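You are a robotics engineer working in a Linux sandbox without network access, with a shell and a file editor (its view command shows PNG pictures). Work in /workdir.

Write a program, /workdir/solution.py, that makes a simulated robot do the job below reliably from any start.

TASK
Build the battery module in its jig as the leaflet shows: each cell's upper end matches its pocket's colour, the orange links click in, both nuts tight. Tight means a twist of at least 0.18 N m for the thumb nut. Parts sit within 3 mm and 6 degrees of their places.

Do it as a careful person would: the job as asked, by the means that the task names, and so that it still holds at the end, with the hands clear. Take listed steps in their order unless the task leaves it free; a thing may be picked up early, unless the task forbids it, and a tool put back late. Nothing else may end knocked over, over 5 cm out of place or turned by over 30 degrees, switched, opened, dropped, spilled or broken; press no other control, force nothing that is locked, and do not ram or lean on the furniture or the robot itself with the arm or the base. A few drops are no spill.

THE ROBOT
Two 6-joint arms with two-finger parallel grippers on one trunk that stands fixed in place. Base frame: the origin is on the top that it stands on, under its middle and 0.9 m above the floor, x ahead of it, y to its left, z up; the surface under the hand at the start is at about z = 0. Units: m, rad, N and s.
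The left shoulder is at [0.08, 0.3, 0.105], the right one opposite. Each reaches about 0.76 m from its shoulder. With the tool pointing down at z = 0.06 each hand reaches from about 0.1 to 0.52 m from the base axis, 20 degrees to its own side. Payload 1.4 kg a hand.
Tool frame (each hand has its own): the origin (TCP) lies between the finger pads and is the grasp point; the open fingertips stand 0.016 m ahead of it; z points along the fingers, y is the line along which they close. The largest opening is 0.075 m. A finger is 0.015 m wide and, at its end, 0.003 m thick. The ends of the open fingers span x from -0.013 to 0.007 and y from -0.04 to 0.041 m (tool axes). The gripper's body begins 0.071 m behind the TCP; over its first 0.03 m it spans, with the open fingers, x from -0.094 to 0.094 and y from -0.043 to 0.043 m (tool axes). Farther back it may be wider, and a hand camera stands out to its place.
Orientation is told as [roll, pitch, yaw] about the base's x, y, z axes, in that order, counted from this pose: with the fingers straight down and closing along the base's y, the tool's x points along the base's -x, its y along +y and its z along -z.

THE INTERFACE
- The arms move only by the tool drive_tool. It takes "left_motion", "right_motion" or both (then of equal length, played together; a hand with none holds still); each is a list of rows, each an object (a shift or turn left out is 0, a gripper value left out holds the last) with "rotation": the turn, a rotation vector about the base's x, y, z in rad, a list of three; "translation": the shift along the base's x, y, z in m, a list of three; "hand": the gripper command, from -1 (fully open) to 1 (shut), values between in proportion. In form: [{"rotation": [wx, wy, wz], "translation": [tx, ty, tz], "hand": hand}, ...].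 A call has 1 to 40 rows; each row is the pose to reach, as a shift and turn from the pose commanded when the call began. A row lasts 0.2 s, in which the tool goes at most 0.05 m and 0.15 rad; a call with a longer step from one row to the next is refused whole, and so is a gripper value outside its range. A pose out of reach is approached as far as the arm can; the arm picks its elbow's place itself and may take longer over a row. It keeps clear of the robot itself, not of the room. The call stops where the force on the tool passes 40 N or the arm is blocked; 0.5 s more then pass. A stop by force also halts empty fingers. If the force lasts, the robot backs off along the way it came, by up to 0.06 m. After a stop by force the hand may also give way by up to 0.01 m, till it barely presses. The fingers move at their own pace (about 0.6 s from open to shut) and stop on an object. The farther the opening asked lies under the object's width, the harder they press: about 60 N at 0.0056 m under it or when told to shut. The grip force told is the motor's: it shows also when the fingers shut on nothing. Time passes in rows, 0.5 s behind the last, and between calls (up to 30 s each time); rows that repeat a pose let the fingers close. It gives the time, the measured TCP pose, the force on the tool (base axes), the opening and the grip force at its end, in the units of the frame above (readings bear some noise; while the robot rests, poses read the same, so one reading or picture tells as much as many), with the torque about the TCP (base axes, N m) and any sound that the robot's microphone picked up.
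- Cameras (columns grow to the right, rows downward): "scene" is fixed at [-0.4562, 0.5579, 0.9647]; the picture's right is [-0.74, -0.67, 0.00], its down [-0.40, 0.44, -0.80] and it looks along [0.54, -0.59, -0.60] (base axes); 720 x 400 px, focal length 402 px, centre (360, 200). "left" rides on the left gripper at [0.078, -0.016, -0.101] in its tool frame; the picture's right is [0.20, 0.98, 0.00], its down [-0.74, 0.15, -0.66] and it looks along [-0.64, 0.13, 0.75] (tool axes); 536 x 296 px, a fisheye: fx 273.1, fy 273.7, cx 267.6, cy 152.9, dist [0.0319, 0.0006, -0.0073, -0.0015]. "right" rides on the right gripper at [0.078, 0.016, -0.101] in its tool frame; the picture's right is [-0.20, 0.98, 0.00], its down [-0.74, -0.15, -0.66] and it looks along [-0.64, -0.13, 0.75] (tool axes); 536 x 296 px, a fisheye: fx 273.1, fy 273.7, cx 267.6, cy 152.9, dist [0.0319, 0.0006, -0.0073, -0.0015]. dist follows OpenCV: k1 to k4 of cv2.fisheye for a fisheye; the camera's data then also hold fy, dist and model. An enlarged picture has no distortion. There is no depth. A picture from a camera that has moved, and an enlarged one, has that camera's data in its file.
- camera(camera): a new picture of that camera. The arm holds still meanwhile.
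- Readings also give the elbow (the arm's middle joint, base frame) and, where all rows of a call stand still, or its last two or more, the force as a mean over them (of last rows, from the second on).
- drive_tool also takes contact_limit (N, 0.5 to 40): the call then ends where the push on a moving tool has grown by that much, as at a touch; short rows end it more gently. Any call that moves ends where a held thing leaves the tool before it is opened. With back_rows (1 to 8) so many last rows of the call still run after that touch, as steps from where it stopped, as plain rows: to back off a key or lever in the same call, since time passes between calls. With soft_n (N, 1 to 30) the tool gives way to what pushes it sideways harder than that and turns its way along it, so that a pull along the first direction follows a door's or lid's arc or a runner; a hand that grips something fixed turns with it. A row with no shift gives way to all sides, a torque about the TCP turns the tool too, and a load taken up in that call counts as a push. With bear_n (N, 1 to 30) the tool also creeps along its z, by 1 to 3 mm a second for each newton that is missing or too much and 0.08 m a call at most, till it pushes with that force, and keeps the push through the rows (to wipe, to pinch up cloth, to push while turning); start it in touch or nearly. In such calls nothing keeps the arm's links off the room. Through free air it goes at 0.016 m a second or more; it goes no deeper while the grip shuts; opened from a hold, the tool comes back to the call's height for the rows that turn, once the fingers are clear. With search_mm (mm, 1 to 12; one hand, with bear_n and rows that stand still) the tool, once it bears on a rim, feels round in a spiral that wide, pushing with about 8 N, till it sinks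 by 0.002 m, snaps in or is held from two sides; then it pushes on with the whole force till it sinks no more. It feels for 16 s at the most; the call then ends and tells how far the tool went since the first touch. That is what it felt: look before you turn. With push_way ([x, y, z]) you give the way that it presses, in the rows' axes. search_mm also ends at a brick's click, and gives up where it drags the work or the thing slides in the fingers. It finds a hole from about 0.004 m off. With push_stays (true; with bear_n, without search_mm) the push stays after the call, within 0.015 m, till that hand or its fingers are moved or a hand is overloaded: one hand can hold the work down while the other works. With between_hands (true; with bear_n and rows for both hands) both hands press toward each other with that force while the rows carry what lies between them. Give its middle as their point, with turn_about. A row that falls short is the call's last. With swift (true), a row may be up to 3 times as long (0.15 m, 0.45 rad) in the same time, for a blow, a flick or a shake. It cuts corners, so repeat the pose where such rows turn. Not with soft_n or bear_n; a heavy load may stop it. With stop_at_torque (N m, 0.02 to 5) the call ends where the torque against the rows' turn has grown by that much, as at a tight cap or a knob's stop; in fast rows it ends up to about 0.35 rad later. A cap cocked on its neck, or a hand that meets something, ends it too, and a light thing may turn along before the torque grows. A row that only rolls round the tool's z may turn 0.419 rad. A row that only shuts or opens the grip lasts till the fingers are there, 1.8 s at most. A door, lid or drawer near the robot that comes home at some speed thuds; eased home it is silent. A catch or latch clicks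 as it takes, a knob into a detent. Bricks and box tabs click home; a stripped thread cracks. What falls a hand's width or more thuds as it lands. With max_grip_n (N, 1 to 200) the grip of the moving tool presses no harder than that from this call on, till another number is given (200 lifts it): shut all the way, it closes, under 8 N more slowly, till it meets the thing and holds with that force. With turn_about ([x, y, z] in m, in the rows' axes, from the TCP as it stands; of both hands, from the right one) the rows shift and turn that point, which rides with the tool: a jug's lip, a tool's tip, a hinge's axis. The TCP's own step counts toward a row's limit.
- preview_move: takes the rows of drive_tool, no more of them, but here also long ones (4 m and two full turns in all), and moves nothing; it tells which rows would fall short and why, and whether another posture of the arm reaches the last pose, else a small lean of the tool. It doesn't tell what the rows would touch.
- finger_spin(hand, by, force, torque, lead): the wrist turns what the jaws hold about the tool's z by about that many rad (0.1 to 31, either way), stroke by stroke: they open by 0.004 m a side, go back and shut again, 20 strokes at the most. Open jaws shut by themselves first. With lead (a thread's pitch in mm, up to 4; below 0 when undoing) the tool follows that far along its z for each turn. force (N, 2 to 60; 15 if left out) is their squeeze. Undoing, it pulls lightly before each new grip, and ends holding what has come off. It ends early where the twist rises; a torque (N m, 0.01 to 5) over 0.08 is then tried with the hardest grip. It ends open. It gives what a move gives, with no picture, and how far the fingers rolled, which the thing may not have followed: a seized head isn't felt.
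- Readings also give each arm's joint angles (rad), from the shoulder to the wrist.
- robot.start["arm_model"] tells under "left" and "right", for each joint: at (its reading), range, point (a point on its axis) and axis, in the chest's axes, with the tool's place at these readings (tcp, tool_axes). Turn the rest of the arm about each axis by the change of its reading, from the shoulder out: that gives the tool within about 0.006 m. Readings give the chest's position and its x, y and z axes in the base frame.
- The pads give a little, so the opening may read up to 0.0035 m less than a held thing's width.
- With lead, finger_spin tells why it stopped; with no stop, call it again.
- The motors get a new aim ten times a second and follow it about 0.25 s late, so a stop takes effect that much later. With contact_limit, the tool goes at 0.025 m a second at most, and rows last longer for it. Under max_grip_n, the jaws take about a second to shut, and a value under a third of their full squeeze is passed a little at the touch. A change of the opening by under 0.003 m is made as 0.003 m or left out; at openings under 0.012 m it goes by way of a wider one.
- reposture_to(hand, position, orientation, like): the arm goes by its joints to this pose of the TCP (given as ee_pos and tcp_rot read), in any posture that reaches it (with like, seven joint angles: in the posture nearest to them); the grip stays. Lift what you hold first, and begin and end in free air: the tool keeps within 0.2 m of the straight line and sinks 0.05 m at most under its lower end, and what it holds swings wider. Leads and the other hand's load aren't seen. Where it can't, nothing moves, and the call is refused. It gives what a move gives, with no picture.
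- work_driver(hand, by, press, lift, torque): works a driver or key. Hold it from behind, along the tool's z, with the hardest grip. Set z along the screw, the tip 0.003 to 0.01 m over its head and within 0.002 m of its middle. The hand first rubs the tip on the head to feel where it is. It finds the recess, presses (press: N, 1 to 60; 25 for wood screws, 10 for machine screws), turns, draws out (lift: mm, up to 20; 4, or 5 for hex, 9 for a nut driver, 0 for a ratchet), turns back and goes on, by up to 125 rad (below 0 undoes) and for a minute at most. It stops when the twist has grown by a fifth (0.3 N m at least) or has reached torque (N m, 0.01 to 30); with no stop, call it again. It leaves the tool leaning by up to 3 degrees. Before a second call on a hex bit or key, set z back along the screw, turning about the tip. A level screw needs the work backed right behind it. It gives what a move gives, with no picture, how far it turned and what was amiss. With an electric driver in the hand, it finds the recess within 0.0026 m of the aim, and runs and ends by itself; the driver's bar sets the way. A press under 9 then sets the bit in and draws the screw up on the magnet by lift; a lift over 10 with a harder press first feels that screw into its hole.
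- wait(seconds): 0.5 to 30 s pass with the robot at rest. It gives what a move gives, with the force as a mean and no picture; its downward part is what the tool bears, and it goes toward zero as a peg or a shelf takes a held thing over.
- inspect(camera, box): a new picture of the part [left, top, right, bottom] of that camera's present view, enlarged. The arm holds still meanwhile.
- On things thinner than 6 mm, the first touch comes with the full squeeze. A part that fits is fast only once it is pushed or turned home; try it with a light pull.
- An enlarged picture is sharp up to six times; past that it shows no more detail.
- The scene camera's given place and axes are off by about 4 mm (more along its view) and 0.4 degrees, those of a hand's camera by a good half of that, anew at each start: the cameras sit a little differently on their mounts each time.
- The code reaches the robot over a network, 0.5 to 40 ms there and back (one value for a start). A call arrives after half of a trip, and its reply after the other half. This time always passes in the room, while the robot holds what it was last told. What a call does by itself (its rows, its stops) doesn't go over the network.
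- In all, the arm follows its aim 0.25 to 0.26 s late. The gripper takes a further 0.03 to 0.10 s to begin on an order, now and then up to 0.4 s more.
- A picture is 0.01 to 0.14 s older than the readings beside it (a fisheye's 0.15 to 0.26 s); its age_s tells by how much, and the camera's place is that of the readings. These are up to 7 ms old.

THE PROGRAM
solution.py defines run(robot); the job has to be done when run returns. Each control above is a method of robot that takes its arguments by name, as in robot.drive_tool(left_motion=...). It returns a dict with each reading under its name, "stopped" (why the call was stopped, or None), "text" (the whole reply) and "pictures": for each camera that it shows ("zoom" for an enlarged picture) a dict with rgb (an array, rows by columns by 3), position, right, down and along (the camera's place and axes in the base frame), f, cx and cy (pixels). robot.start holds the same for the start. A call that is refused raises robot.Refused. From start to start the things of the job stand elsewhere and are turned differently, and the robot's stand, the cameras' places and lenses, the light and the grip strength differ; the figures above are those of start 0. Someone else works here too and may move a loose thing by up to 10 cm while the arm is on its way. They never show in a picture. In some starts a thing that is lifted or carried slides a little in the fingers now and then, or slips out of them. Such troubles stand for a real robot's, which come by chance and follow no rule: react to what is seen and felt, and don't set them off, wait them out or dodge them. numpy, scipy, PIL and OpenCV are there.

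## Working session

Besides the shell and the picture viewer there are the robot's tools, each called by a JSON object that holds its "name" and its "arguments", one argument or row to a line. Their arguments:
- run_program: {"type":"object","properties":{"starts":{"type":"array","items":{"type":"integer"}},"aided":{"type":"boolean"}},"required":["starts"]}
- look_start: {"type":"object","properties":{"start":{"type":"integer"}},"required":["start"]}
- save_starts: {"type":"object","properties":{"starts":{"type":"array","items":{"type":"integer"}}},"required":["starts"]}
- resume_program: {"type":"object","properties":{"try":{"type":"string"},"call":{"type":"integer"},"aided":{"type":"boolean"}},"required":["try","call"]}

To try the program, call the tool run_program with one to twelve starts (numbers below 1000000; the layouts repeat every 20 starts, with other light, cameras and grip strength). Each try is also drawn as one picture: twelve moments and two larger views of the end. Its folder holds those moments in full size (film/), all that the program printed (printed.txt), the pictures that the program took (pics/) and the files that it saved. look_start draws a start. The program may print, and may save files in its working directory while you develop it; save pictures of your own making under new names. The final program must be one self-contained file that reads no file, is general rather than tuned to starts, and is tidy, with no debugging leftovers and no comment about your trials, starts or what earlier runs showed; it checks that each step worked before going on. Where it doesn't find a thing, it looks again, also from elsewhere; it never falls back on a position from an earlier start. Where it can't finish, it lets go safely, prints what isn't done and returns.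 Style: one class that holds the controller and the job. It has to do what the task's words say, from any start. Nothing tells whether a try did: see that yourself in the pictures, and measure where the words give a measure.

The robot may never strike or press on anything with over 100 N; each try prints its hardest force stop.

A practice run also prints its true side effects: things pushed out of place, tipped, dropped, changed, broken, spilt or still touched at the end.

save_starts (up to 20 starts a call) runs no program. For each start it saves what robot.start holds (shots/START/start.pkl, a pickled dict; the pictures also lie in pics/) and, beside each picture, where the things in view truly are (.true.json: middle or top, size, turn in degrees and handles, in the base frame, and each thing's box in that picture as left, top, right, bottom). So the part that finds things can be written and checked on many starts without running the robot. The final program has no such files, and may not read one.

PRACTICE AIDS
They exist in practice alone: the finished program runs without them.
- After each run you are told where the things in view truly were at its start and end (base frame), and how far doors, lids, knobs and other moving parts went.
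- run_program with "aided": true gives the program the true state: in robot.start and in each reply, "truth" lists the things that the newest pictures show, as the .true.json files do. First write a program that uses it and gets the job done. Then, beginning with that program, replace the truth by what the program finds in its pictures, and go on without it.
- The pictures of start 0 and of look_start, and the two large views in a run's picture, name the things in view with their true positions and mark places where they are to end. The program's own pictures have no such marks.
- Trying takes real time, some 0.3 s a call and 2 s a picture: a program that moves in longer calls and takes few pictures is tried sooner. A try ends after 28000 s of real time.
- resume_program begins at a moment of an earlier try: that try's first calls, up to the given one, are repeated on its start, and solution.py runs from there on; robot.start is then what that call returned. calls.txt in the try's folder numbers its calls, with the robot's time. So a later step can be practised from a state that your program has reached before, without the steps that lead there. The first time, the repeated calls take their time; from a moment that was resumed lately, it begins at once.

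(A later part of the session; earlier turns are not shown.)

View /tmp/m.png

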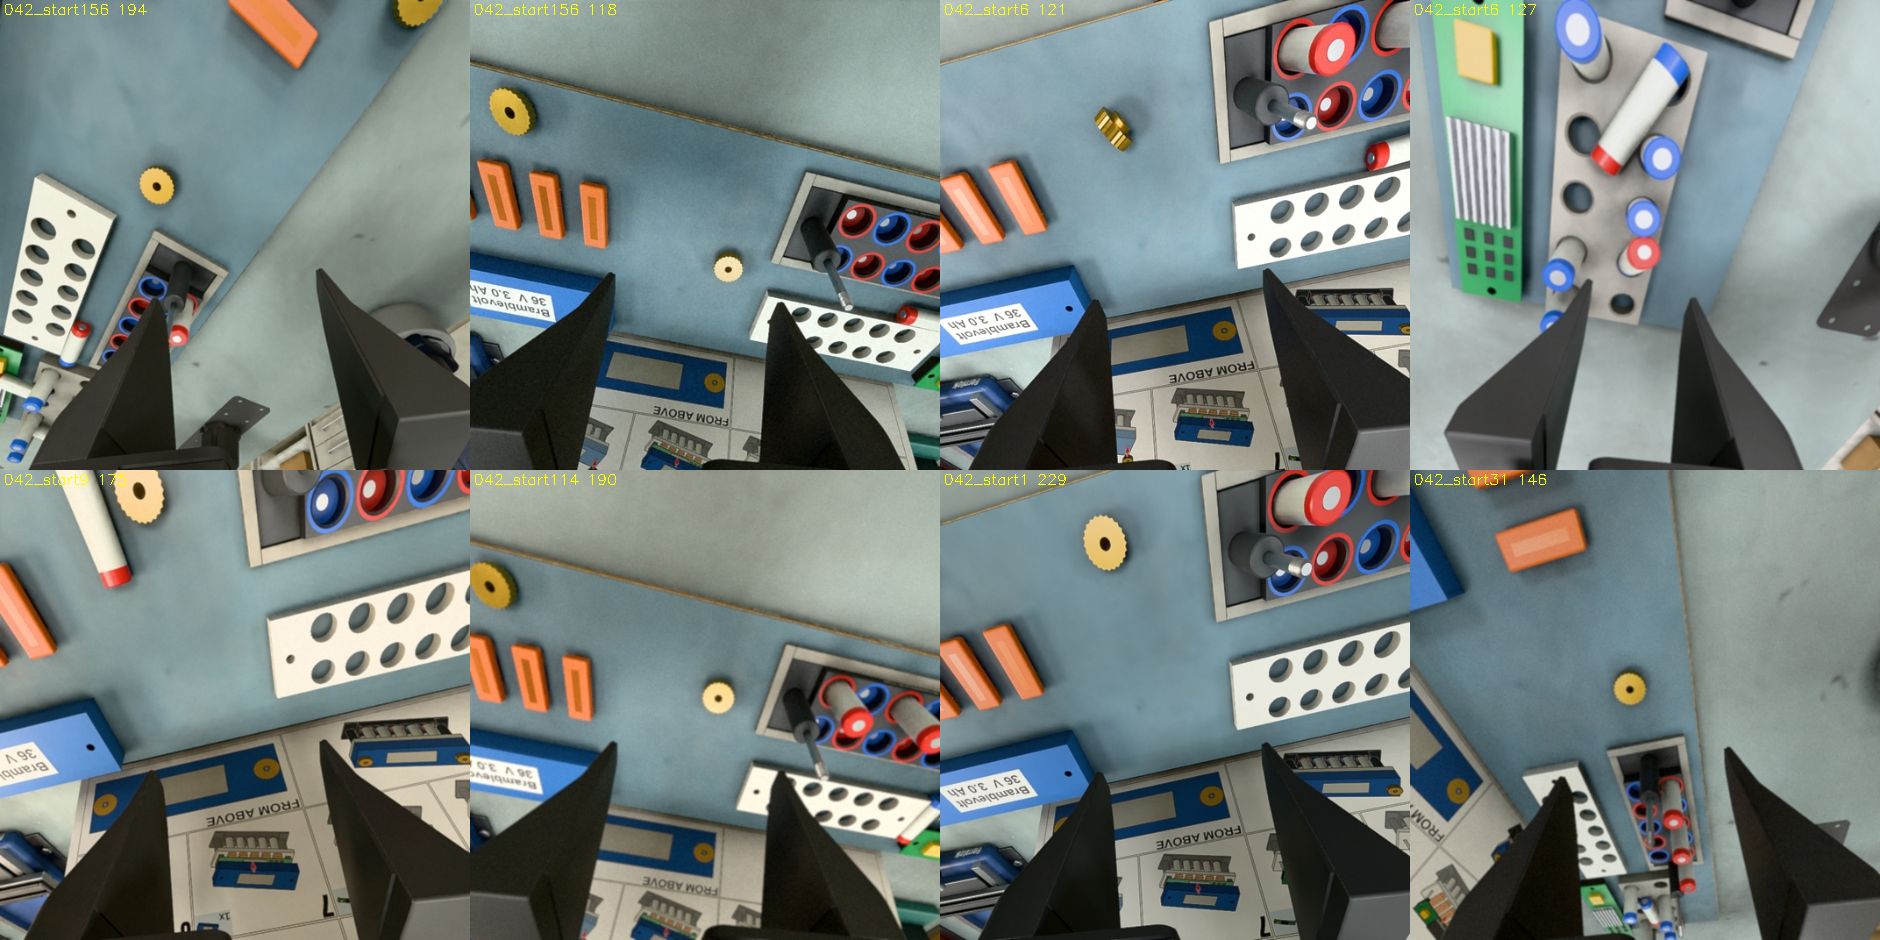

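```bash
cd /workdir/src; sed -n 1,345p job.py
```

```text
    # ---- Finding things ----

    def viewpoint(self, hand, xy, yaw, ahead, height=TRAVEL):
        """The pose from which the camera has this place so far ahead of it."""
        camera = self.arms[hand].mount[:2, 3]
        return pose([*xy, height], yaw) @ pose(-camera - [ahead, 0])

    def inward_yaw(self, hand):
        """The yaw at which a hand's camera looks toward the other hand's side."""
        return -self.arms[hand].side * np.pi / 2

    def park(self, hand):
        stand = pose([250, self.arms[hand].side * 380, TRAVEL], self.inward_yaw(hand) / 4)
        if np.linalg.norm(gap(self.hand_pose(hand), stand) * [1, 1, 1, 100, 100, 100]) > 15:
            self.travel(hand, stand)

    def make_way(self, hand):
        """Parks the other hand."""
        self.park(HANDS[hand == "left"])

    def prepare(self):
        """Calibrates the cameras, finds the module base, and calibrates both arms on it."""
        for hand in HANDS:
            self.move(hand, at_height(self.hand_pose(hand), TRAVEL), WIDEST)
            for x in (250, 200, 300):
                self.move(hand, pose([x, self.arms[hand].side * 300, TRAVEL]))
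                if self.calibrate_mount(hand, self.look(hand)):
                    break
            else:
                raise RuntimeError(f"the {hand} camera does not show its fingers")
        for hand, place in ((hand, [x, self.arms[hand].side * y, TRAVEL])
                            for x in (260, 320, 200) for hand in HANDS for y in (200, 120, 40, 280, 360)):
            self.move(hand, pose(place))
            self.base = find_base(self.look(hand))
            if self.base is not None:
                break
            if abs(place[1]) == 360:
                self.park(hand)
        else:
            raise RuntimeError("the module base was not found")
        self.main, self.helper = HANDS if self.base[1, 3] > 0 else HANDS[::-1]
        self.sight_base(self.main, [(0, 70), (0.45, 110), (-0.45, 60), (-1, 60), (-1.2, 150), (-0.7, 170)])
        self.sight_base(self.helper, [(-1, 220), (-1.2, 215), (-0.85, 200), (-1.1, 190), (-0.75, 225)])

    def sight_base(self, hand, stands):
        """Calibrates an arm from several stands, each a yaw in quarter turns and a distance."""
        for quarters, ahead in stands:
            self.move(hand, self.viewpoint(hand, self.base[:2, 3], -quarters * self.inward_yaw(hand), ahead))
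            view = self.look(hand, apply(self.base, np.vstack([rod_points(xy, 15, POST_TOP, 35) for xy in STUDS])))
            base = find_base(view, self.base)
            if base is not None:
                self.calibrate_arm(hand, view, base)
        self.park(hand)
        if len(self.arms[hand].sightings) < 2:
            raise RuntimeError(f"the {hand} camera does not see the module base well enough")

    def on_module(self, placed):
        x, y, _ = apply(inverse(self.base), placed[:3, 3])
        return abs(x) < 42 and abs(y) < 108

    def in_work_area(self, placed):
        """Whether a place is near the jig, and not among the leaflet's pictures of parts."""
        x, y, _ = apply(inverse(self.base), placed[:3, 3])
        return -210 < x < (LEAFLET[0, 0] - 8 if LEAFLET[0, 1] < y < LEAFLET[-1, 1] else 210)

    def astray(self, part):
        """Whether a loose part is anywhere but upright on the mat, with room for an upright hand."""
        return (lean_of(part.pose) > 6 * DEG or abs(part.pose[2, 3] - MAT) > 8 or self.on_module(part.pose)
                or self.taker(part) is None)

    def notice(self, view):
        """Enters the loose parts that a picture shows, and gives them."""
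        seen = []
        for kind, count in KIT:
            fitted = [part.pose for part in self.fitted if part.kind is kind]
            anywhere = kind.name in self.upset
            for placed in find_parts(view, kind, anywhere) if len(fitted) < count else []:
                if self.on_module(placed) and not (anywhere and placed[2, 3] > MAT + 2.5):
                    continue
                if (distance(placed, view.camera) < 220 and self.in_work_area(placed)
                        and not any(coincide(view, kind, placed, other) for other in fitted)):
                    known = [part for part in self.lying(kind)
                             if distance(part.pose, placed) < 14 or anywhere and coincide(view, kind, part.pose, placed)]
                    part = known[0] if known else SimpleNamespace(kind=kind)
                    part.pose = self.right_way_up(view, placed) if anywhere and kind is NUT else placed
                    self.loose += [] if known else [part]
                    seen.append(part)
        return seen

    def right_way_up(self, view, placed):
        """The pose of a nut that may have fallen. If it lies flat, an enlarged picture tells which face is up."""
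        if abs(placed[2, 2]) < np.cos(25 * DEG):
            return placed
        roll = np.pi * shows_collar(self.look(view.arm, rim_of(NUT, placed)), placed)
        if roll != attitude(placed):
            placed = placed @ pose([0, 0, NUT.size[2]], roll=np.pi)
        if abs(placed[2, 2]) < np.cos(9 * DEG) or abs(underside(NUT, placed) - MAT) > 8:
            return fit(view, nut_look, placed, FALLEN).pose
        return fit(view, nut_look, pose([*placed[:2, 3], MAT]) @ resting(NUT, roll), LYING).pose

    def lying(self, kind):
        return [part for part in self.loose if part.kind is kind]

    def missing(self):
        return [kind for kind, count in KIT
                if len(self.lying(kind)) + sum(part.kind is kind for part in self.fitted) < count]

    def stands(self):
        """Hands and poses to look for parts from: round where one was last seen, then all over the bench."""
        hands = (self.main, self.helper)
        for hand, quarters in itertools.product(hands, (1, 0, 0.5, 1.5)) if self.last_seen is not None else []:
            stand = self.viewpoint(hand, self.last_seen, quarters * self.inward_yaw(hand), 70)
            if self.arms[hand].side * stand[1, 3] > -60 and self.reaches(hand, stand, 6 * DEG):
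                yield hand, stand
        for places in ([(270, 330, 0), (360, 330, 1), (340, 130, 1)], [(260, 40, 0), (280, 200, 0), (330, 260, 0.5)],
                       [(210, 150, 0), (210, 380, 0), (300, 440, 0.5), (370, 230, 1), (340, 40, 0.7), (280, 250, 1)]):
            for hand, (x, y, quarters) in itertools.product(hands, places):
                yield hand, pose([x, self.arms[hand].side * y, TRAVEL], quarters * self.inward_yaw(hand))

    def survey(self, kinds):
        """Looks over the bench, stand by stand, until no part of these kinds is missing."""
        for hand, stand in self.stands():
            if not any(kind in kinds for kind in self.missing()):
                break
            self.make_way(hand)
            self.travel(hand, stand, WIDEST)
            self.notice(self.look(hand))

    # ---- Planning ----

    def obstacles(self, skip=None):
        """Points on the upper edges of all that is known to stand on the bench."""
        if self.base is None:
            return np.zeros((0, 3))
        points = [rim_of(part.kind, part.pose) for part in self.loose + self.fitted if part is not skip]
        module = [oblong_edge(*corner, RED)[:, :3] for corner in ((39, 104, 10), (31, 72, POCKET_RIM))]
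        module += [round_edge(xy, z, radius, RED)[:, :3] for xy in STUDS for z, radius in ((POST_TOP, 9), (STUD_TOP, 3))]
        return np.vstack(points + [apply(self.base, np.vstack(module))])

    def plan_grip(self, hand, kind, placed, opening, skip=None, lean=0.5 * DEG):
        """The hand's pose for holding a part that stands here, clear of its neighbours, or None."""
        points, options = self.obstacles(skip), []
        for turn in np.arange(24) * 15 * DEG if kind.round else (-np.pi / 2, np.pi / 2):
            frame = upright(placed @ pose([0, 0, kind.grip], turn))
            room = clearance(points, frame, kind.span, opening)
            if room > -4:
                options.append((min(room, 5) - abs(yaw_of(frame) - self.inward_yaw(hand)) * (1 if kind.round else 4), frame))
        for _, frame in sorted(options, key=lambda option: -option[0]):
            if self.reaches(hand, frame, lean) and self.reaches(hand, raised(frame, 30), lean + 4 * DEG):
                return frame
        return None

    def plan_take(self, hand, part, lean=8 * DEG):
        """The hand's pose for taking a part from the mat, or None, also if that lies far on the other hand's side."""
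        if self.arms[hand].side * part.pose[1, 3] < -100:
            return None
        return self.plan_grip(hand, part.kind, part.pose, part.kind.opening, part, lean)

    def taker(self, part):
        """The hand that can take a part from the mat, the nearer one if both can, or None."""
        hands = sorted(HANDS, key=lambda hand: -self.arms[hand].side * part.pose[1, 3])
        return next((hand for hand in hands if self.plan_take(hand, part) is not None), None)

    def overhead(self, hand, frame):
        """The highest upright pose above this one, up to the travel height, in which the hand hardly leans."""
        for height in np.arange(max(TRAVEL, frame[2, 3] + 50), frame[2, 3] + 45, -12):
            if self.reaches(hand, at_height(upright(frame), height), 4 * DEG):
                return at_height(upright(frame), height)
        return raised(upright(frame), 45)

    def can_hold(self, hand, frame):
        """Whether the hand reaches this pose and the way to it, without going far to the other hand's side."""
        return self.arms[hand].side * frame[1, 3] > -100 and self.reaches(hand, frame, 2 * DEG) and all(
            self.reaches(hand, other, 8 * DEG) for other in (frame @ pose([0, 0, 30]), raised(frame, 45)))

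    def plan_tipping(self, kind, placed, points):
        """The hand, hold and end pose that roll a part, lying between the hands, a quarter turn toward upright.

        The hand leans one way to take it and the other way to set it down; the part falls the last few degrees.
        """
        roll, (x, y, _) = attitude(placed), apply(placed, pinch_point(kind))
        if not (-35 < x - self.base[0, 3] < 70 and abs(y) < 90 and abs(underside(kind, placed) - MAT) < 6 and roll):
            return None
        lean, short = np.array((35, 0) if kind in CELLS else (33, 16) if kind is LINK else (40, 7)) * DEG
        hold = hold_at(kind, roll, pinch_point(kind), lean, -np.pi / 2)
        end = pose([x, y, MAT], yaw_of(placed)) @ resting(kind, roll - np.pi / 2 + short)
        if all(clearance(points, frame @ hold, kind.span, kind.span + 9) > 2 for frame in (placed, end)):
            for hand in (self.helper, self.main):
                if self.can_hold(hand, placed @ hold) and self.can_hold(hand, end @ hold):
                    return hand, hold, end
        return None

    def plan_recovery(self, part):
        """The hand, hold and end pose that bring a stray part a step nearer to standing on the mat, or None.

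        A part that is rolled over is first laid between the hands, and there tipped up.
        """
        kind, roll, side = part.kind, attitude(part.pose), self.arms[self.main].side
        points = np.vstack([self.obstacles(part), apply(self.base, LEAFLET)])
        twins = [pose(yaw=turn * DEG) for turn in range(0, 360, 360 if roll != np.pi else 15 if kind.round else 180)]
        for placed in sorted(part.pose @ twins, key=lambda twin: -np.cos(yaw_of(twin) - (90 + side * 20) * DEG)):
            tipping = self.plan_tipping(kind, placed, points)
            if tipping:
                part.pose = placed
                return tipping
        spots = (pose([self.base[0, 3] + x, side * y, MAT], (90 + side * way) * DEG) @ resting(kind, roll)
                 for x, way, y in itertools.product((-15, -5, -25), (20, 10, 30, 0, -10, -20), (-55, -45, -65, -35)))
        spots = [spot for spot in spots if self.plan_tipping(kind, spot, points)]
        options = [(min(clearance(points, part.pose @ hold, kind.span, kind.span + 9), 4), hold)
                   for hold in holds_for(kind, roll) if lean_of(part.pose @ hold) < 42 * DEG]
        options.sort(key=lambda option: 4 * lean_of(part.pose @ option[1]) - option[0] + self.dice.uniform(0, 2))
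        for (room, hold), hand in itertools.product(options, (self.main, self.helper)):
            if room > -1.5 and self.can_hold(hand, part.pose @ hold):
                if not roll:
                    return hand, hold, None
                for spot in spots:
                    for end in sorted(spot @ twins, key=lambda twin: -np.cos(yaw_of(twin @ hold) - self.inward_yaw(hand))):
                        if self.can_hold(hand, end @ hold):
                            return hand, hold, end
        return None

    # ---- Taking and holding ----

    def track(self, hand, part, *freedoms):
        """Looks whether a part is still about where it was, and sharpens its pose."""
        view = self.look(hand)
        for freedom in freedoms:
            found = fit(view, look_of(part.kind, part.pose), part.pose, freedom)
            if found.share > part.kind.sure - 0.1:
                part.pose = found.pose
                return True
        return False

    def approach(self, hand, part, hold):
        """Goes over a loose part and finds it again. Gives the hold to take it with, or None."""
        planned, fallen = part.pose, hold is not None
        frame = planned @ hold if fallen else self.plan_take(hand, part)
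        if frame is None:
            return self.forget(part)
        self.make_way(hand)
        self.travel(hand, self.overhead(hand, frame), WIDEST)
        seen = any(other is part for other in self.notice(self.look(hand)))
        if not seen and not self.track(hand, part, FALLEN if fallen else LYING):
            return self.forget(part)
        if fallen:
            spin = yaw_of(inverse(part.pose) @ planned)
            part.pose = part.pose @ pose(yaw=spin if part.kind.round else np.pi * round(spin / np.pi))
            return hold if np.linalg.norm(gap(planned, part.pose)[3:]) < 20 * DEG else None
        frame = self.plan_take(hand, part)
        return None if frame is None or self.astray(part) else inverse(levelled(part.pose)) @ frame

    def take(self, hand, part, hold=None):
        """Takes a loose part; a stray one with the given hold. False if it is no longer there or is missed."""
        kind, fallen = part.kind, hold is not None
        opening = kind.span + 9 if fallen else kind.opening
        hold = self.approach(hand, part, hold)
        if hold is None:
            return False
        overhead = self.overhead(hand, part.pose @ hold)
        if abs(gap(self.hand_pose(hand), overhead)[5]) > 0.3:
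            self.move(hand, overhead)
        clear = np.clip(rim_of(kind, inverse(hold))[:, 2].max(), None, 6) + FINGER_TIP + 8
        freedoms = [LYING] * int(not fallen or lean_of(part.pose) > 179 * DEG) + [FALLEN] * (kind.name in self.upset)
        for height in [clear + 22] * fallen + [clear, 0]:
            frame = levelled(part.pose) @ hold @ pose([0, 0, height])
            self.move(hand, frame, opening, 15)
            self.settle(hand, frame, 1.2, 2)
            blocked = np.linalg.norm(gap(self.hand_pose(hand), frame)[:3]) > 7
            if blocked or not self.track(hand, part, *freedoms):
                self.withdraw(hand, overhead)
                self.forget(part)
                self.snags += blocked
                if self.snags > 3:
                    raise RuntimeError(f"something keeps the hand from the {kind.name}")
                return False
        self.settle(hand, levelled(part.pose) @ hold, 0.8, 3)
        self.pinch(hand)
        frame = self.hand_pose(hand)
        if abs(self.width(hand) - kind.span) > 5:
            self.grip(hand, opening)
            self.move(hand, overhead)
            return False
        self.forget(part)
        relative = inverse(frame) @ part.pose
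        relative[1, 3] = 0
        if kind.round and not attitude(part.pose):
            relative = relative @ pose(yaw=-yaw_of(relative))
        elif kind is not BOARD and not attitude(part.pose) and yaw_of(relative) * self.inward_yaw(hand) > 0:
            relative = relative @ pose(yaw=np.pi)
        self.arms[hand].held = SimpleNamespace(kind=kind, relative=relative, turn=0)
        self.move(hand, raised(levelled(frame), 30), stride=10)
        return True

    def forget(self, part):
        self.loose = [other for other in self.loose if other is not part]
        self.last_seen = part.pose[:2, 3]

    def gauge(self, hand, view):
        """Measures how the held part sits in the fingers, also after a slide. False if it does not show there."""
        held = self.arms[hand].held
        freedom = (2, 2, 1.5, 3 * DEG, 3 * DEG, 0.01 if held.kind.round else 2 * DEG)
        best = fit(view, held.kind.whole_look, view.hand @ held.relative, freedom)
        if best.share < 0.75:
            slides = [pose([x, 0, z], pitch=pitch * DEG) for x, z, pitch in
                      itertools.product((-5, 0, 5), (0, -4, -8, -12), (-14, -7, 0, 7, 14))]
            other = max((fit(view, held.kind.whole_look, view.hand @ slide @ held.relative, freedom) for slide in slides),
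                        key=lambda found: found.count)
            best = other if other.count > 1.2 * best.count else best
        if best.share > 0.55:
            held.relative = inverse(view.hand) @ best.pose
        return best.share > 0.55

    def release(self, hand):
        """Lets go of the held part and lifts the fingers off it. Only between cells do they open narrowly."""
        kind, self.arms[hand].held = self.arms[hand].held.kind, None
        self.grip(hand, kind.span + 7 if kind in CELLS else kind.opening)
        self.move(hand, raised(self.hand_pose(hand), 30), stride=10)

    def free_spot(self, kind, favourite=None):
        """A free place on the mat where both hands can take a part of this kind."""
        points, side = self.obstacles(), self.arms[self.main].side
        points, spots = points[np.linalg.norm(points[:, :2] - [290, 0], axis=1) < 260], []
        for x, y, yaw in itertools.product(range(240, 331, 10), range(-80, 21, 10), (0, -0.35, -0.7, -1.05)):
            spot = pose([x, side * y, MAT], side * yaw)
            room = (np.abs(apply(inverse(spot), points)[:, :2]) - kind.size[:2] / 2).max(1).min()
            for hand in HANDS:
                frame = spot @ pose([0, 0, kind.grip], self.inward_yaw(hand))
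                room = min(room, clearance(points, frame, kind.span, kind.opening))
            stretch = max(np.linalg.norm(spot[:2, 3] - arm.pivots[0, :2]) for arm in self.arms.values())
            bonus = 4 * (favourite is not None and np.allclose(spot, favourite))
            spots.append((min(room, 15) - max(stretch - 375, 0) / 5 + yaw + bonus, spot))
        for _, spot in sorted(spots, key=lambda option: -option[0]):
            if all(self.plan_grip(hand, kind, spot, kind.opening) is not None for hand in HANDS):
                return spot
        raise RuntimeError("there is no free place between the hands")

    def carrying(self, hand, placed):
        """The hand's pose that brings the held part to this place."""
        held = self.arms[hand].held
        return levelled(placed) @ pose(yaw=held.turn) @ inverse(held.relative)

    def held_pose(self, hand):
        return self.hand_pose(hand) @ self.arms[hand].held.relative
```

```bash
cd /workdir/src; sed -n 346,667p job.py
```

```text
    def lay(self, hand, spot):
        """Lowers the held part to this place on the mat. True if it got there and was let go."""
        kind = self.arms[hand].held.kind
        self.move(hand, self.carrying(hand, raised(spot, 15)))
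        self.move(hand, self.carrying(hand, raised(spot, -4)), stride=5)
        self.gauge(hand, self.look(hand))
        placed = self.held_pose(hand)
        if underside(kind, placed) > MAT + 5:
            return False
        x, y, _ = apply(placed, [0, 0, kind.size[2] / 2])
        self.loose.append(SimpleNamespace(kind=kind, pose=pose([x, y, MAT], yaw_of(placed)) @ resting(kind, attitude(placed))))
        self.release(hand)
        return True

    def set_down(self, hand, end=None):
        """Sets the held part down on the mat: at the given pose, or else upright where both hands reach it."""
        held = self.arms[hand].held
        held.turn = self.inward_yaw(hand) * (held.kind.round and end is None)
        spot = self.free_spot(held.kind) if end is None else end
        for _ in range(5):
            self.travel(hand, self.carrying(hand, raised(spot, 45)))
            view = self.look(hand)
            self.gauge(hand, view)
            self.notice(without(view, rim_of(held.kind, self.held_pose(hand))))
            planned, spot = spot, self.free_spot(held.kind, spot) if end is None else end
            if np.allclose(planned, spot) and self.lay(hand, spot):
                return
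        raise RuntimeError(f"the {held.kind.name} cannot be set down")

    def shift(self, part, hand, hold=None, end=None):
        """Takes a loose part and sets it down between the hands."""
        if self.take(hand, part, hold):
            self.set_down(hand, end)

    def recover(self, kind):
        """Searches for what is missing of a kind, and works on one of its stray parts. False if none can be."""
        if kind in self.missing() or any(map(self.astray, self.lying(kind))):
            self.upset.add(kind.name)
            self.survey([kind])
        for part in filter(self.astray, self.lying(kind)):
            plan = self.plan_recovery(part)
            if plan:
                self.shift(part, *plan)
                return True
        return False

    def fetch(self, kind):
        """Gets a part of this kind into the main hand."""
        for _ in range(16):
            if self.recover(kind):
                continue
            parts = [part for part in self.lying(kind) if not self.astray(part)]
            if not parts:
                break
            part = min(parts, key=lambda part: distance(part.pose, self.base))
            if self.plan_take(self.main, part, 0.5 * DEG) is None:
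                self.shift(part, self.taker(part))
                continue
            if kind in PLATES:
                self.study_module()
            if self.take(self.main, part):
                return
        raise RuntimeError(f"no {kind.name} could be taken")

    # ---- Building ----

    def refine_base(self, view):
        """Sharpens the module's pose from what shows of the base, or of the topmost plate on it."""
        look, level, above = base_look, 0, self.fitted
        for i, part in enumerate(self.fitted):
            if part.kind in PLATES:
                look, level, above = part.kind.look, part.seat[2, 3], self.fitted[i + 1:]
        bodies = [apply(self.base, rod_points(xy, max(POST_TOP, self.stack_height() if level else 0), STUD_TOP, 3)) for xy in STUDS]
        for part in above:
            points = rim_of(part.kind, part.seat)
            bodies.append(apply(self.base, np.maximum(points, [-np.inf, -np.inf, POCKET_RIM])))
        held = self.arms[self.main].held
        bodies += [rim_of(held.kind, view.hand @ held.relative)] if held else []
        found = fit(without(view, *bodies), look, raised(self.base, level), (3, 3, 1.5, 0.3 * DEG, 0.3 * DEG, 1 * DEG), (8, 5, 3, 2))
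        if found.count > 25 and found.share > 0.5:
            self.base = raised(found.pose, -level)
        return found.count > 25 and found.share > 0.5

    def stack_height(self):
        return max(part.seat[2, 3] + part.kind.face for part in self.fitted if part.kind in PLATES)

    def let_go(self, seat, rest):
        """Lets go of the held part. True if it then shows at rest; else it counts as loose again."""
        part = SimpleNamespace(kind=self.arms[self.main].held.kind, seat=seat, pose=self.base @ rest)
        self.release(self.main)
        if self.track(self.main, part, LYING) and np.linalg.norm(gap(part.pose, self.base @ rest)[:3]) < 4:
            self.fitted.append(part)
            return True
        self.unseat(part)
        return False

    def unseat(self, part):
        self.fitted = [other for other in self.fitted if other is not part]
        self.loose.append(part)
        self.upset.add(part.kind.name)

    def align(self, seat, height, tolerance):
        """Brings the held part over its seat, by sight. False if it had to be set down, to be taken anew."""
        hand = self.main
        held = self.arms[hand].held
        for _ in range(4):
            self.move(hand, self.carrying(hand, raised(self.base @ seat, height)), stride=15)
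            self.settle(hand, self.carrying(hand, raised(self.base @ seat, height)), tolerance, 3)
            view = self.look(hand)
            among_cells = seat[2, 3] + height < POCKET_FLOOR + CELL
            if not among_cells and not self.gauge(hand, view):
                continue
            if held.kind not in PLATES:
                self.refine_base(view)
            goal = self.carrying(hand, raised(self.base @ seat, height))
            if not self.reaches(hand, self.carrying(hand, self.base @ seat), 2.5 * DEG):
                break
            if np.linalg.norm(gap(view.hand, goal)[:3]) < 4 and self.settle(hand, goal, tolerance):
                return True
        self.set_down(hand)
        return False

    def lower(self, place, margin=2.5):
        """Lowers the held part to a place on the module, with a light wiggle if it catches. True if it gets there."""
        hand = self.main
        self.move(hand, self.carrying(hand, raised(self.base @ place, -3)), stride=3)
        if self.held_height() > place[2, 3] + margin:
            caught, sway = self.held_height(), 4 if self.arms[hand].held.kind in PLATES else 2.2
            goal = self.carrying(hand, self.base @ at_height(place, caught - 5))
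            self.follow(hand, [shifted(goal, [sway * np.cos(turn), sway * np.sin(turn), 0, 0, 0, DEG * np.sin(1.5 * turn)])
                               for turn in np.linspace(0, 4 * np.pi, 24)] + [goal])
            if self.held_height() < caught - 2:
                self.move(hand, self.carrying(hand, raised(self.base @ place, -3)), stride=3)
        return self.held_height() < place[2, 3] + margin

    def insert_cell(self, seat):
        """Puts the held cell into a pocket. False if it has to be taken anew."""
        hand = self.main
        held = self.arms[hand].held
        frame = self.plan_grip(hand, held.kind, self.base @ seat, held.kind.span + 7)
        if frame is None:
            raise RuntimeError("there is no room for the fingers at a pocket")
        held.turn = yaw_of(frame) - yaw_of(self.base)
        self.travel(hand, self.carrying(hand, raised(self.base @ seat, CELL + 12)))
        for offset in SEARCH[:8]:
            aimed = seat @ pose(offset[:2])
            if not self.align(aimed, CELL + 12, 1.5) or not self.align(aimed, 19, 0.9):
                return False
            if self.lower(aimed):
                return self.let_go(seat, seat)
        raise RuntimeError("a cell does not go into its pocket")

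    def insert_link(self, seat):
        """Sets the held link on its two cells and presses it in. False if it has to be taken anew."""
        hand = self.main
        self.travel(hand, self.carrying(hand, raised(self.base @ seat, 30)))
        for offset in SEARCH[:8]:
            aimed = seat @ pose(offset[:2], offset[2])
            if not self.align(aimed, 6, 0.7):
                return False
            if self.lower(aimed, 2.2):
                return self.let_go(seat, seat) and self.press_link(self.fitted[-1])
        raise RuntimeError("a link does not go onto its cells")

    def press_link(self, link):
        """Presses a link's middle with the shut fingertips, harder and harder, till it is heard to snap in."""
        hand, snaps = self.main, self.snaps
        touch = upright(raised(link.pose, LINK.size[2] + FINGER_TIP))
        self.move(hand, raised(touch, 25), 0)
        self.move(hand, raised(touch, 5), stride=10)
        self.settle(hand, raised(touch, 5), 1.2, 3)
        self.move(hand, touch, stride=3)
        for force in (12, 20, 25, 30):
            if self.snaps == snaps:
                self.drive(hand, [np.zeros(6)] * 6, bear_n=force)
        for _ in range(3):
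            if self.snaps == snaps and not self.readings["stopped"]:
                self.drive(hand, [np.r_[0, 0, -depth, 0, 0, 0] for depth in (1, 2, 3, 4, 4)])
        self.withdraw(hand, raised(touch, 35))
        if self.snaps == snaps:
            self.unseat(link)
        return self.snaps > snaps

    def study_module(self):
        """With the hand still empty, sights the module from where a plate will hide it."""
        hand = self.main
        stand = upright(self.base) @ pose([0, 0, STUD_TOP + 24], self.inward_yaw(hand))
        self.make_way(hand)
        self.travel(hand, stand, WIDEST)
        self.move(hand, stand)
        self.settle(hand, stand, 1.5, 2)
        if not self.refine_base(self.look(hand)):
            raise RuntimeError("the module does not show as it should")

    def held_height(self):
        """How high the held part's underside is on the module, at its higher stud hole."""
        holes = np.c_[STUDS, [0, 0]] * (self.arms[self.main].held.kind in PLATES)
        return apply(inverse(upright(self.base)) @ self.held_pose(self.main), holes)[:, 2].max()

    def thread(self, seat):
        """Lowers the held plate or nut over the studs as far as it slides. False if it has to be taken anew."""
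        hand = self.main
        held, tips = self.arms[hand].held, at_height(seat, STUD_TOP)
        rest = at_height(seat, THREAD_TOP) if held.kind is NUT else seat
        held.turn = self.inward_yaw(hand) / 2 * held.kind.round
        self.travel(hand, self.carrying(hand, raised(self.base @ tips, 12)))
        if not self.align(tips, 12, 2):
            return False
        for offset in SEARCH:
            aimed = tips @ pose(offset[:2], offset[2])
            if not self.align(aimed, 3, 0.6):
                return False
            self.move(hand, self.carrying(hand, raised(self.base @ aimed, -7)), stride=2)
            if self.sunk_below(STUD_TOP - 3):
                if held.kind in PLATES:
                    self.move(hand, self.carrying(hand, self.base @ at_height(aimed, rest[2, 3] + 12)), stride=6)
                if self.lower(at_height(aimed, rest[2, 3])) and self.sunk_below(rest[2, 3] + 3):
                    return self.let_go(seat, rest)
        raise RuntimeError(f"the {held.kind.name} does not go over the studs")

    def sunk_below(self, height):
        """Whether a picture shows the held part below this height on the module."""
        return self.gauge(self.main, self.look(self.main)) and self.held_height() < height

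    def tighten(self, nut, seated=False):
        """Runs a nut down with a light grip, then turns it on in small steps till the wrist feels it tight.

        False if the nut is no longer on its stud.
        """
        hand, opening, firm = self.main, NUT.opening, 0
        yaws = [yaw for yaw in np.arange(170, -171, -10) * DEG
                if self.reaches(hand, pose(nut.pose[:3, 3] + [0, 0, NUT.grip], yaw))][1:-1]
        self.travel(hand, pose(nut.pose[:3, 3] + [0, 0, NUT.grip + 15], yaws[0]), opening)
        for _ in range(30):
            self.move(hand, pose(nut.pose[:3, 3] + [0, 0, NUT.grip + 1], yaws[0]), opening, 10)
            if not self.track(hand, nut, LYING):
                self.unseat(nut)
                return False
            place = nut.pose[:3, 3] + [0, 0, NUT.grip]
            low = nut.pose[2, 3] < (self.base @ nut.seat)[2, 3] + 3
            self.settle(hand, pose(place + [0, 0, 1], yaws[0]), 1, 2)
            self.grip(hand, 0, max_grip_n=TIGHTENING_GRIP if seated else RUNNING_GRIP)
            for yaw in np.linspace(yaws[0], yaws[-1], 45 if seated else 7 if low else 4)[1:]:
                slipped = (not self.move(hand, pose(place, yaw)) or distance(self.hand_pose(hand), nut.pose) > 3
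                           or self.width(hand) < NUT.span - 2.5)
                self.twists.append(self.readings[hand + "_wrist_torque"][2])
                twist = self.twists[-1] - np.median(self.twists[:18])
                firm += seated and not slipped and twist > TIGHT
                if low and not seated and (slipped or twist > 0.09):
                    seated = True
                    break
                if slipped or firm == 2:
                    break
            self.grip(hand, opening)
            if firm == 2:
                self.move(hand, raised(self.hand_pose(hand), 20), stride=10)
                return True
        raise RuntimeError("a thumb nut does not get tight")

    def build_in(self, kind, seat, insert):
        """Fetches a part and inserts it, again and again till it is in."""
        for _ in range(8):
            with contextlib.suppress(InterruptedError):
                self.fetch(kind)
                if insert(seat):
                    return
        raise RuntimeError(f"the {kind.name} does not stay in the fingers or in its place")

    def fit_cells(self):
        for index in (0, 2, 4, 6, 8, 1, 3, 5, 7, 9):
            self.build_in((RED_CELL, BLUE_CELL)[index % 2], pose([*POCKETS[index], POCKET_FLOOR]), self.insert_cell)

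    def fit_holder(self):
        self.build_in(HOLDER, pose([0, 0, POST_TOP]), self.thread)

    def fit_links(self):
        for y in POCKETS[:5, 1]:
            self.build_in(LINK, pose([0, y, LINK_SEAT]), self.insert_link)

    def fit_board(self):
        self.build_in(BOARD, pose([0, 0, HOLDER_TOP]), self.thread)

    def fit_lid(self):
        self.build_in(LID, pose([0, 0, HOLDER_TOP]), self.thread)

    def fit_nuts(self):
        for stud in STUDS:
            self.build_in(NUT, pose([*stud, LID_TOP]), lambda seat: self.thread(seat) and self.tighten(self.fitted[-1]))
        if not self.tighten(self.fitted[-2], seated=True):
            raise RuntimeError("the first thumb nut does not show on its stud")

    def find_kit(self):
        self.survey(KINDS)
        if self.missing():
            print("Not found so far:", ", ".join(kind.name for kind in self.missing()))

    def clear_hand(self, hand):
        """Sets down what a hand still holds, on the mat or else right where it is, and parks the hand."""
        with contextlib.suppress(RuntimeError, InterruptedError, self.robot.Refused):
            if self.arms[hand].held:
                self.set_down(hand)
        with contextlib.suppress(RuntimeError, InterruptedError, self.robot.Refused):
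            if self.arms[hand].held:
                depths = np.linspace(0, self.held_pose(hand)[2, 3] + 5, 40)
                self.drive(hand, [np.r_[0, 0, -depth, 0, 0, 0] for depth in depths], contact_limit=10)
                self.release(hand)
        with contextlib.suppress(RuntimeError, self.robot.Refused):
            self.park(hand)

    def build(self):
        steps = [("finding the base", self.prepare), ("finding the parts", self.find_kit), ("cells", self.fit_cells),
                 ("holder", self.fit_holder), ("links", self.fit_links), ("board", self.fit_board),
                 ("lid", self.fit_lid), ("nuts", self.fit_nuts)]
        try:
            while steps:
                steps[0][1]()
                steps.pop(0)
            print("The module is built and both nuts are tight.")
        except (RuntimeError, self.robot.Refused) as error:
            print(f"Stopped, since {error}. Not done: {', '.join(name for name, _ in steps)}.")
        for hand in sorted(HANDS, key=lambda hand: self.arms[hand].held is not None):
            self.clear_hand(hand)
```

```bash
cd /workdir/src; cat ctl.py; cat mk.sh
```

```text
class ModuleBuilder:
    """Drives the two arms and does the job."""

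    def __init__(self, robot):
        self.robot = robot
        self.readings = robot.start
        self.arms = {hand: self.new_arm(hand) for hand in HANDS}
        self.base = None
        self.main, self.helper = HANDS
        self.loose, self.fitted = [], []
        self.upset, self.last_seen = set(), None
        self.dice = np.random.default_rng(0)
        self.snaps, self.snags, self.twists = 0, 0, []

    # ---- Kinematics ----

    def new_arm(self, hand):
        start = self.robot.start
        model, picture = start["arm_model"][hand], start["pictures"][hand]
        chest = np.array(start["chest position"])
        axes = np.array(model["axis"])[JOINTS]
        tool, camera = pose(1000 * (chest + model["tcp"])), pose(1000 * np.array(picture["position"]))
        tool[:3, :3] = Rotation.from_matrix(np.array(model["tool_axes"]).T * [-1, 1, -1]).as_matrix()
        camera[:3, :3] = Rotation.from_matrix(np.c_[picture["right"], picture["down"], picture["along"]]).as_matrix()
        limits = np.array(model["range"])[JOINTS] + [0.03, -0.03]
        limits[2, 0] = STRAIGHTEST_ELBOW
        return SimpleNamespace(
            axes=axes / np.linalg.norm(axes, axis=1)[:, None], pivots=1000 * (chest + np.array(model["point"])[JOINTS]),
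            home=np.array(model["at"])[JOINTS], limits=limits, tool=tool,
            mount=inverse(self.read_pose(hand)) @ camera, offsets=np.zeros(6), shift=np.zeros(3),
            aim=self.read_pose(hand), rests=1, sightings=[], held=None, side=1 if hand == "left" else -1,
            lens=(picture["f"], [picture["cx"], picture["cy"]], picture["rgb"].shape[1::-1]))

    def read_pose(self, hand):
        roll, pitch, yaw = self.readings[hand + "_tcp_rot"]
        return pose(1000 * np.array(self.readings[hand + "_ee_pos"]), yaw, roll, pitch)

    def read_joints(self, hand):
        return np.array(self.readings[hand + "_joint angles"])[JOINTS]

    def width(self, hand):
        return 1000 * self.readings[hand + "_width"]

    def chain(self, hand, joints):
        """The hand's pose at these joint angles, and its Jacobian."""
        arm, frame, axes, pivots = self.arms[hand], np.eye(4), [], []
        for axis, pivot, angle in zip(arm.axes, arm.pivots, joints - arm.home):
            axes.append(frame[:3, :3] @ axis)
            pivots.append(apply(frame, pivot))
            link = from_twist(np.r_[pivot, angle * axis])
            link[:3, 3] -= link[:3, :3] @ pivot
            frame = frame @ link
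        frame = frame @ arm.tool
        return frame, np.c_[np.cross(axes, frame[:3, 3] - np.array(pivots)), axes].T

    def correction(self, hand, joints):
        """What turns a pose as read into the true one, in this posture."""
        arm = self.arms[hand]
        return pose(arm.shift) @ self.chain(hand, joints + arm.offsets)[0] @ inverse(self.chain(hand, joints)[0])

    def hand_pose(self, hand):
        return self.correction(hand, self.read_joints(hand)) @ self.read_pose(hand)

    def solve(self, hand, goal, joints=None):
        """Joint readings that bring the hand to the goal, and the pose reached: at a limit it leans."""
        arm = self.arms[hand]
        limits = arm.limits.T.copy()
        limits[1, 3] -= WRIST_SAG * np.sin(lean_of(goal))
        joints = np.clip(self.read_joints(hand) if joints is None else joints, *limits)
        weights = np.array([1, 1, 1, 30, 30, 100])
        for _ in range(25):
            frame, jacobian = self.chain(hand, joints + arm.offsets)
            frame = shifted(frame, arm.shift)
            step = lsq_linear(weights[:, None] * jacobian, weights * gap(frame, goal),
                              np.clip(limits - joints, -0.4, 0.4), method="bvls").x
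            if np.abs(step).max() < 2e-5:
                break
            joints = joints + step
        return joints, frame

    def reaches(self, hand, goal, lean=0.5 * DEG):
        miss = gap(self.solve(hand, goal, self.arms[hand].home)[1], goal)
        return np.linalg.norm(miss[:3]) < 1 and np.linalg.norm(miss[3:5]) < lean and abs(miss[5]) < 0.5 * DEG + lean / 4

    # ---- Motion ----

    def drive(self, hand, changes, opening=None, **options):
        """Plays rows, each a shift and turn from the commanded pose, and keeps track of that pose.

        Raises InterruptedError if the held part has left the fingers.
        """
        arm = self.arms[hand]
        rows = [{"translation": [float(v) / 1000 for v in change[:3]], "rotation": [float(v) for v in change[3:]]}
                for change in changes]
        if opening is not None:
            rows[0]["hand"] = float(np.clip(1 - 2 * opening / WIDEST, -1, 1))
        self.readings = self.robot.drive_tool(**{hand + "_motion": rows}, **options)
        whole = not self.readings["stopped"] and "out of reach" not in self.readings["text"]
        arm.aim = shifted(arm.aim, changes[-1])
        if not whole:
            self.reset_aim(hand)
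        self.snaps += "snap" in self.readings["text"]
        if arm.held and (self.width(hand) < arm.held.kind.span - 6 or "left the tool" in self.readings["text"]):
            self.upset.add(arm.held.kind.name)
            self.last_seen, arm.held = self.hand_pose(hand)[:2, 3], None
            self.move(hand, raised(self.hand_pose(hand), 25))
            raise InterruptedError
        return whole

    def reset_aim(self, hand):
        """Takes the pose as read for the commanded one, after a stop or a push has shifted that unseen."""
        self.arms[hand].aim, self.arms[hand].rests = self.read_pose(hand), 0

    def refine_aim(self, hand):
        """In free air the hand comes to rest, on average, where it is commanded."""
        arm = self.arms[hand]
        slack = gap(arm.aim, self.read_pose(hand))
        arm.rests = 1 if np.linalg.norm(slack[:3]) > 11 else min(arm.rests + 1, 8)
        arm.aim = shifted(arm.aim, slack / arm.rests)

    def withdraw(self, hand, goal):
        """Goes from a push to a pose in free air."""
        for _ in range(4):
            self.move(hand, goal, stride=10)
            self.reset_aim(hand)
            if self.hand_pose(hand)[2, 3] > goal[2, 3] - 5:
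                return
        raise RuntimeError(f"the {hand} hand does not come clear")

    def follow(self, hand, frames, opening=None):
        """Leads the hand through these poses and comes to rest. False if it was stopped."""
        arm, joints = self.arms[hand], self.read_joints(hand)
        slack, aims = gap(self.read_pose(hand), arm.aim), [arm.aim]
        for i, frame in enumerate(frames, 1):
            joints, reached = self.solve(hand, frame, joints)
            aim = shifted(inverse(self.correction(hand, joints)) @ reached, (1 - i / len(frames)) * slack)
            step, last = gap(aims[-1], aim), aims[-1]
            count = int(max(np.linalg.norm(step[:3]) / 45, np.linalg.norm(step[3:]) / 0.14)) + 1
            aims += [shifted(last, step * (k + 1) / count) for k in range(count)]
        aims = aims[1:] + aims[-1:] * 2
        return all(self.drive(hand, [gap(arm.aim, aim) for aim in aims[first:first + 40]], opening)
                   for first in range(0, len(aims), 40))

    def move(self, hand, goal, opening=None, stride=30):
        return self.follow(hand, between(self.hand_pose(hand), goal, stride, self.inward_yaw(hand) / 2)[1:], opening)

    def route(self, hand, goal):
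        """Poses that lead over all that stands on the way, to the goal or above it."""
        held, points = self.arms[hand].held, self.obstacles()
        hang, radius = FINGER_TIP, 55
        if held:
            corners = np.vstack([rim_of(held.kind, pose(-frame[:3, 3]) @ frame @ held.relative)
                                 for frame in (self.hand_pose(hand), goal)])
            hang, radius = max(hang, -corners[:, 2].min()), max(radius, np.linalg.norm(corners[:, :2], axis=1).max() + 15)
        frames, heights = between(self.hand_pose(hand), goal, 25, self.inward_yaw(hand) / 2), []
        for frame in frames:
            away = np.linalg.norm(points[:, :2] - frame[:2, 3], axis=1)
            tops = (points[:, 2] - np.clip(away - radius, 0, 60))[away < radius + 90]
            heights.append(max(frame[2, 3], tops.max(initial=MAT + 20) + hang + 15 + 70 * np.sin(lean_of(levelled(frame)))))
        heights = np.minimum(np.maximum.accumulate(heights), np.maximum.accumulate(heights[::-1])[::-1])
        heights[:-1] = np.maximum(heights[:-1], heights[1:])
        return [at_height(frame, z) for frame, z in zip(frames, heights)]

    def travel(self, hand, goal, opening=None):
        """Rises, crosses over, and stops at or above the goal."""
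        for _ in range(5):
            frames = self.route(hand, goal)
            if frames[0][2, 3] > self.hand_pose(hand)[2, 3] + 4 and not self.move(hand, frames[0]):
                continue
            self.follow(hand, frames[1:], opening)
            self.refine_aim(hand)
            if np.linalg.norm(gap(self.hand_pose(hand), frames[-1])[:3]) < 10:
                return
        raise RuntimeError(f"the {hand} hand does not get where it is sent")

    def grip(self, hand, opening, **options):
        self.drive(hand, [np.zeros(6)] * 2, opening, **options)

    def pinch(self, hand):
        """Shuts the fingers, with the command brought down to the hand so that it does not creep up meanwhile."""
        surplus = max(gap(self.read_pose(hand), self.arms[hand].aim)[2] - 1, 0)
        self.drive(hand, [np.r_[0, 0, -surplus, 0, 0, 0]] * 2, 0, max_grip_n=GRIP_FORCE)

    def settle(self, hand, goal, tolerance=0.6, tries=5):
        """Works off what friction leaves between the hand and the goal. False if something is in the way."""
        goal = self.solve(hand, goal)[1]
        for attempt in range(tries + 1):
            miss = gap(self.hand_pose(hand), goal)
            size = max(np.linalg.norm(miss[:3] * [1, 1, 0.6]), 80 * np.linalg.norm(miss[3:]))
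            if size < tolerance or size > 10 or attempt == tries:
                return size < 3.5
            self.drive(hand, [miss] * 2)

    # ---- Vision ----

    def look(self, hand, points=None):
        """A picture from the hand's camera, enlarged round these points if there are any."""
        box = WIDE_BOX
        if points is not None:
            focal, centre, size = self.arms[hand].lens
            seen = apply(inverse(self.hand_pose(hand) @ self.arms[hand].mount), points)
            radius = np.linalg.norm(seen[:, :2], axis=1, keepdims=True)
            pixels = seen[:, :2] / radius * np.arctan2(radius, seen[:, 2:]) * 1.01 * focal + centre
            low, high = pixels.min(0) - 8, pixels.max(0) + 8
            if (low > 0).all() and (high < size).all():
                box = [int(value) for value in (*low, *high)]
        return self.new_view(hand, self.robot.inspect(camera=hand, box=box)["pictures"]["zoom"])

    def new_view(self, hand, picture):
        frame = self.hand_pose(hand)
        camera = frame @ self.arms[hand].mount
        view = SimpleNamespace(rgb=cv2.GaussianBlur(picture["rgb"].astype(np.float32), (0, 0), 0.7),
                               focal=picture["f"], centre=np.array([picture["cx"], picture["cy"]]) - 0.5,
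                               camera=camera, inward=inverse(camera), hand=frame, arm=hand,
                               hidden=np.zeros(picture["rgb"].shape[:2], np.uint8))
        bodies = [[(x, y, z) for x in (-8, 94) for y in (-43, 43) for z in (66, 90)]]
        for side in (-1, 1):
            for part in (FINGER[:4], FINGER[3:]):
                bodies.append([(x, side * (self.width(hand) / 2 + y), z) for z, front, inner, outer in part
                               for x, y in ((front, inner), (FINGER_BACK, inner), (FINGER_BACK, outer))])
        return without(view, *(apply(frame, body) for body in bodies))

    def calibrate_mount(self, hand, view):
        """Finds the camera's true place on the hand from the outline of the open fingers."""
        view.hidden[:] = 0
        freedom = (4, 4, 4, 0.3 * DEG, 0.3 * DEG, 0.3 * DEG)
        best = max((fit(view, finger_look, view.hand @ pose([0, y, z]), freedom, (14, 8, 4, 2))
                    for y in (-4, 0, 4) for z in (-6, 0, 6)), key=lambda found: found.count)
        if best.share > 0.7:
            self.arms[hand].mount = inverse(best.pose) @ view.camera
        return best.share > 0.7

    def calibrate_arm(self, hand, view, base):
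        """Adds a sighting of the module base and fits the joints' offsets to all of this arm's sightings."""
        arm = self.arms[hand]
        arm.sightings.append((self.read_joints(hand), self.read_pose(hand), inverse(view.hand) @ base))
        anchored = any(other.sightings for other in self.arms.values() if other is not arm)
        anchor = self.base if anchored else base
        offsets = np.array([1.0 if anchored else 0.01, 0.7, 0.7, 2.5, 2.5, 2.5]) * DEG
        spread = np.r_[offsets, [15, 15, 8] if anchored else [0.1, 0.1, 8], [0.01, 0.01, 1e-4] if anchored else [50, 50, 1]]
        noise = np.array([1, 1, 0.7, 0.25 * DEG, 0.25 * DEG, 0.6 * DEG])

        def misses(values):
            arm.offsets, arm.shift = values[:6], values[6:9]
            placed = pose(np.r_[anchor[:2, 3] + values[9:11], MAT], yaw_of(anchor) + values[11])
            return np.concatenate([gap(self.correction(hand, joints) @ read @ seen, placed) / noise
                                   for joints, read, seen in arm.sightings] + [values / spread])

        values = least_squares(misses, np.zeros(12), x_scale=spread).x
        arm.offsets, arm.shift = values[:6], values[6:9]
        self.base = pose(np.r_[anchor[:2, 3] + values[9:11], MAT], yaw_of(anchor) + values[11])
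#!/bin/bash
cd /workdir/src; cat core.py ctl.py "$@" > ../solution.py; python3 -m py_compile ../solution.py
```

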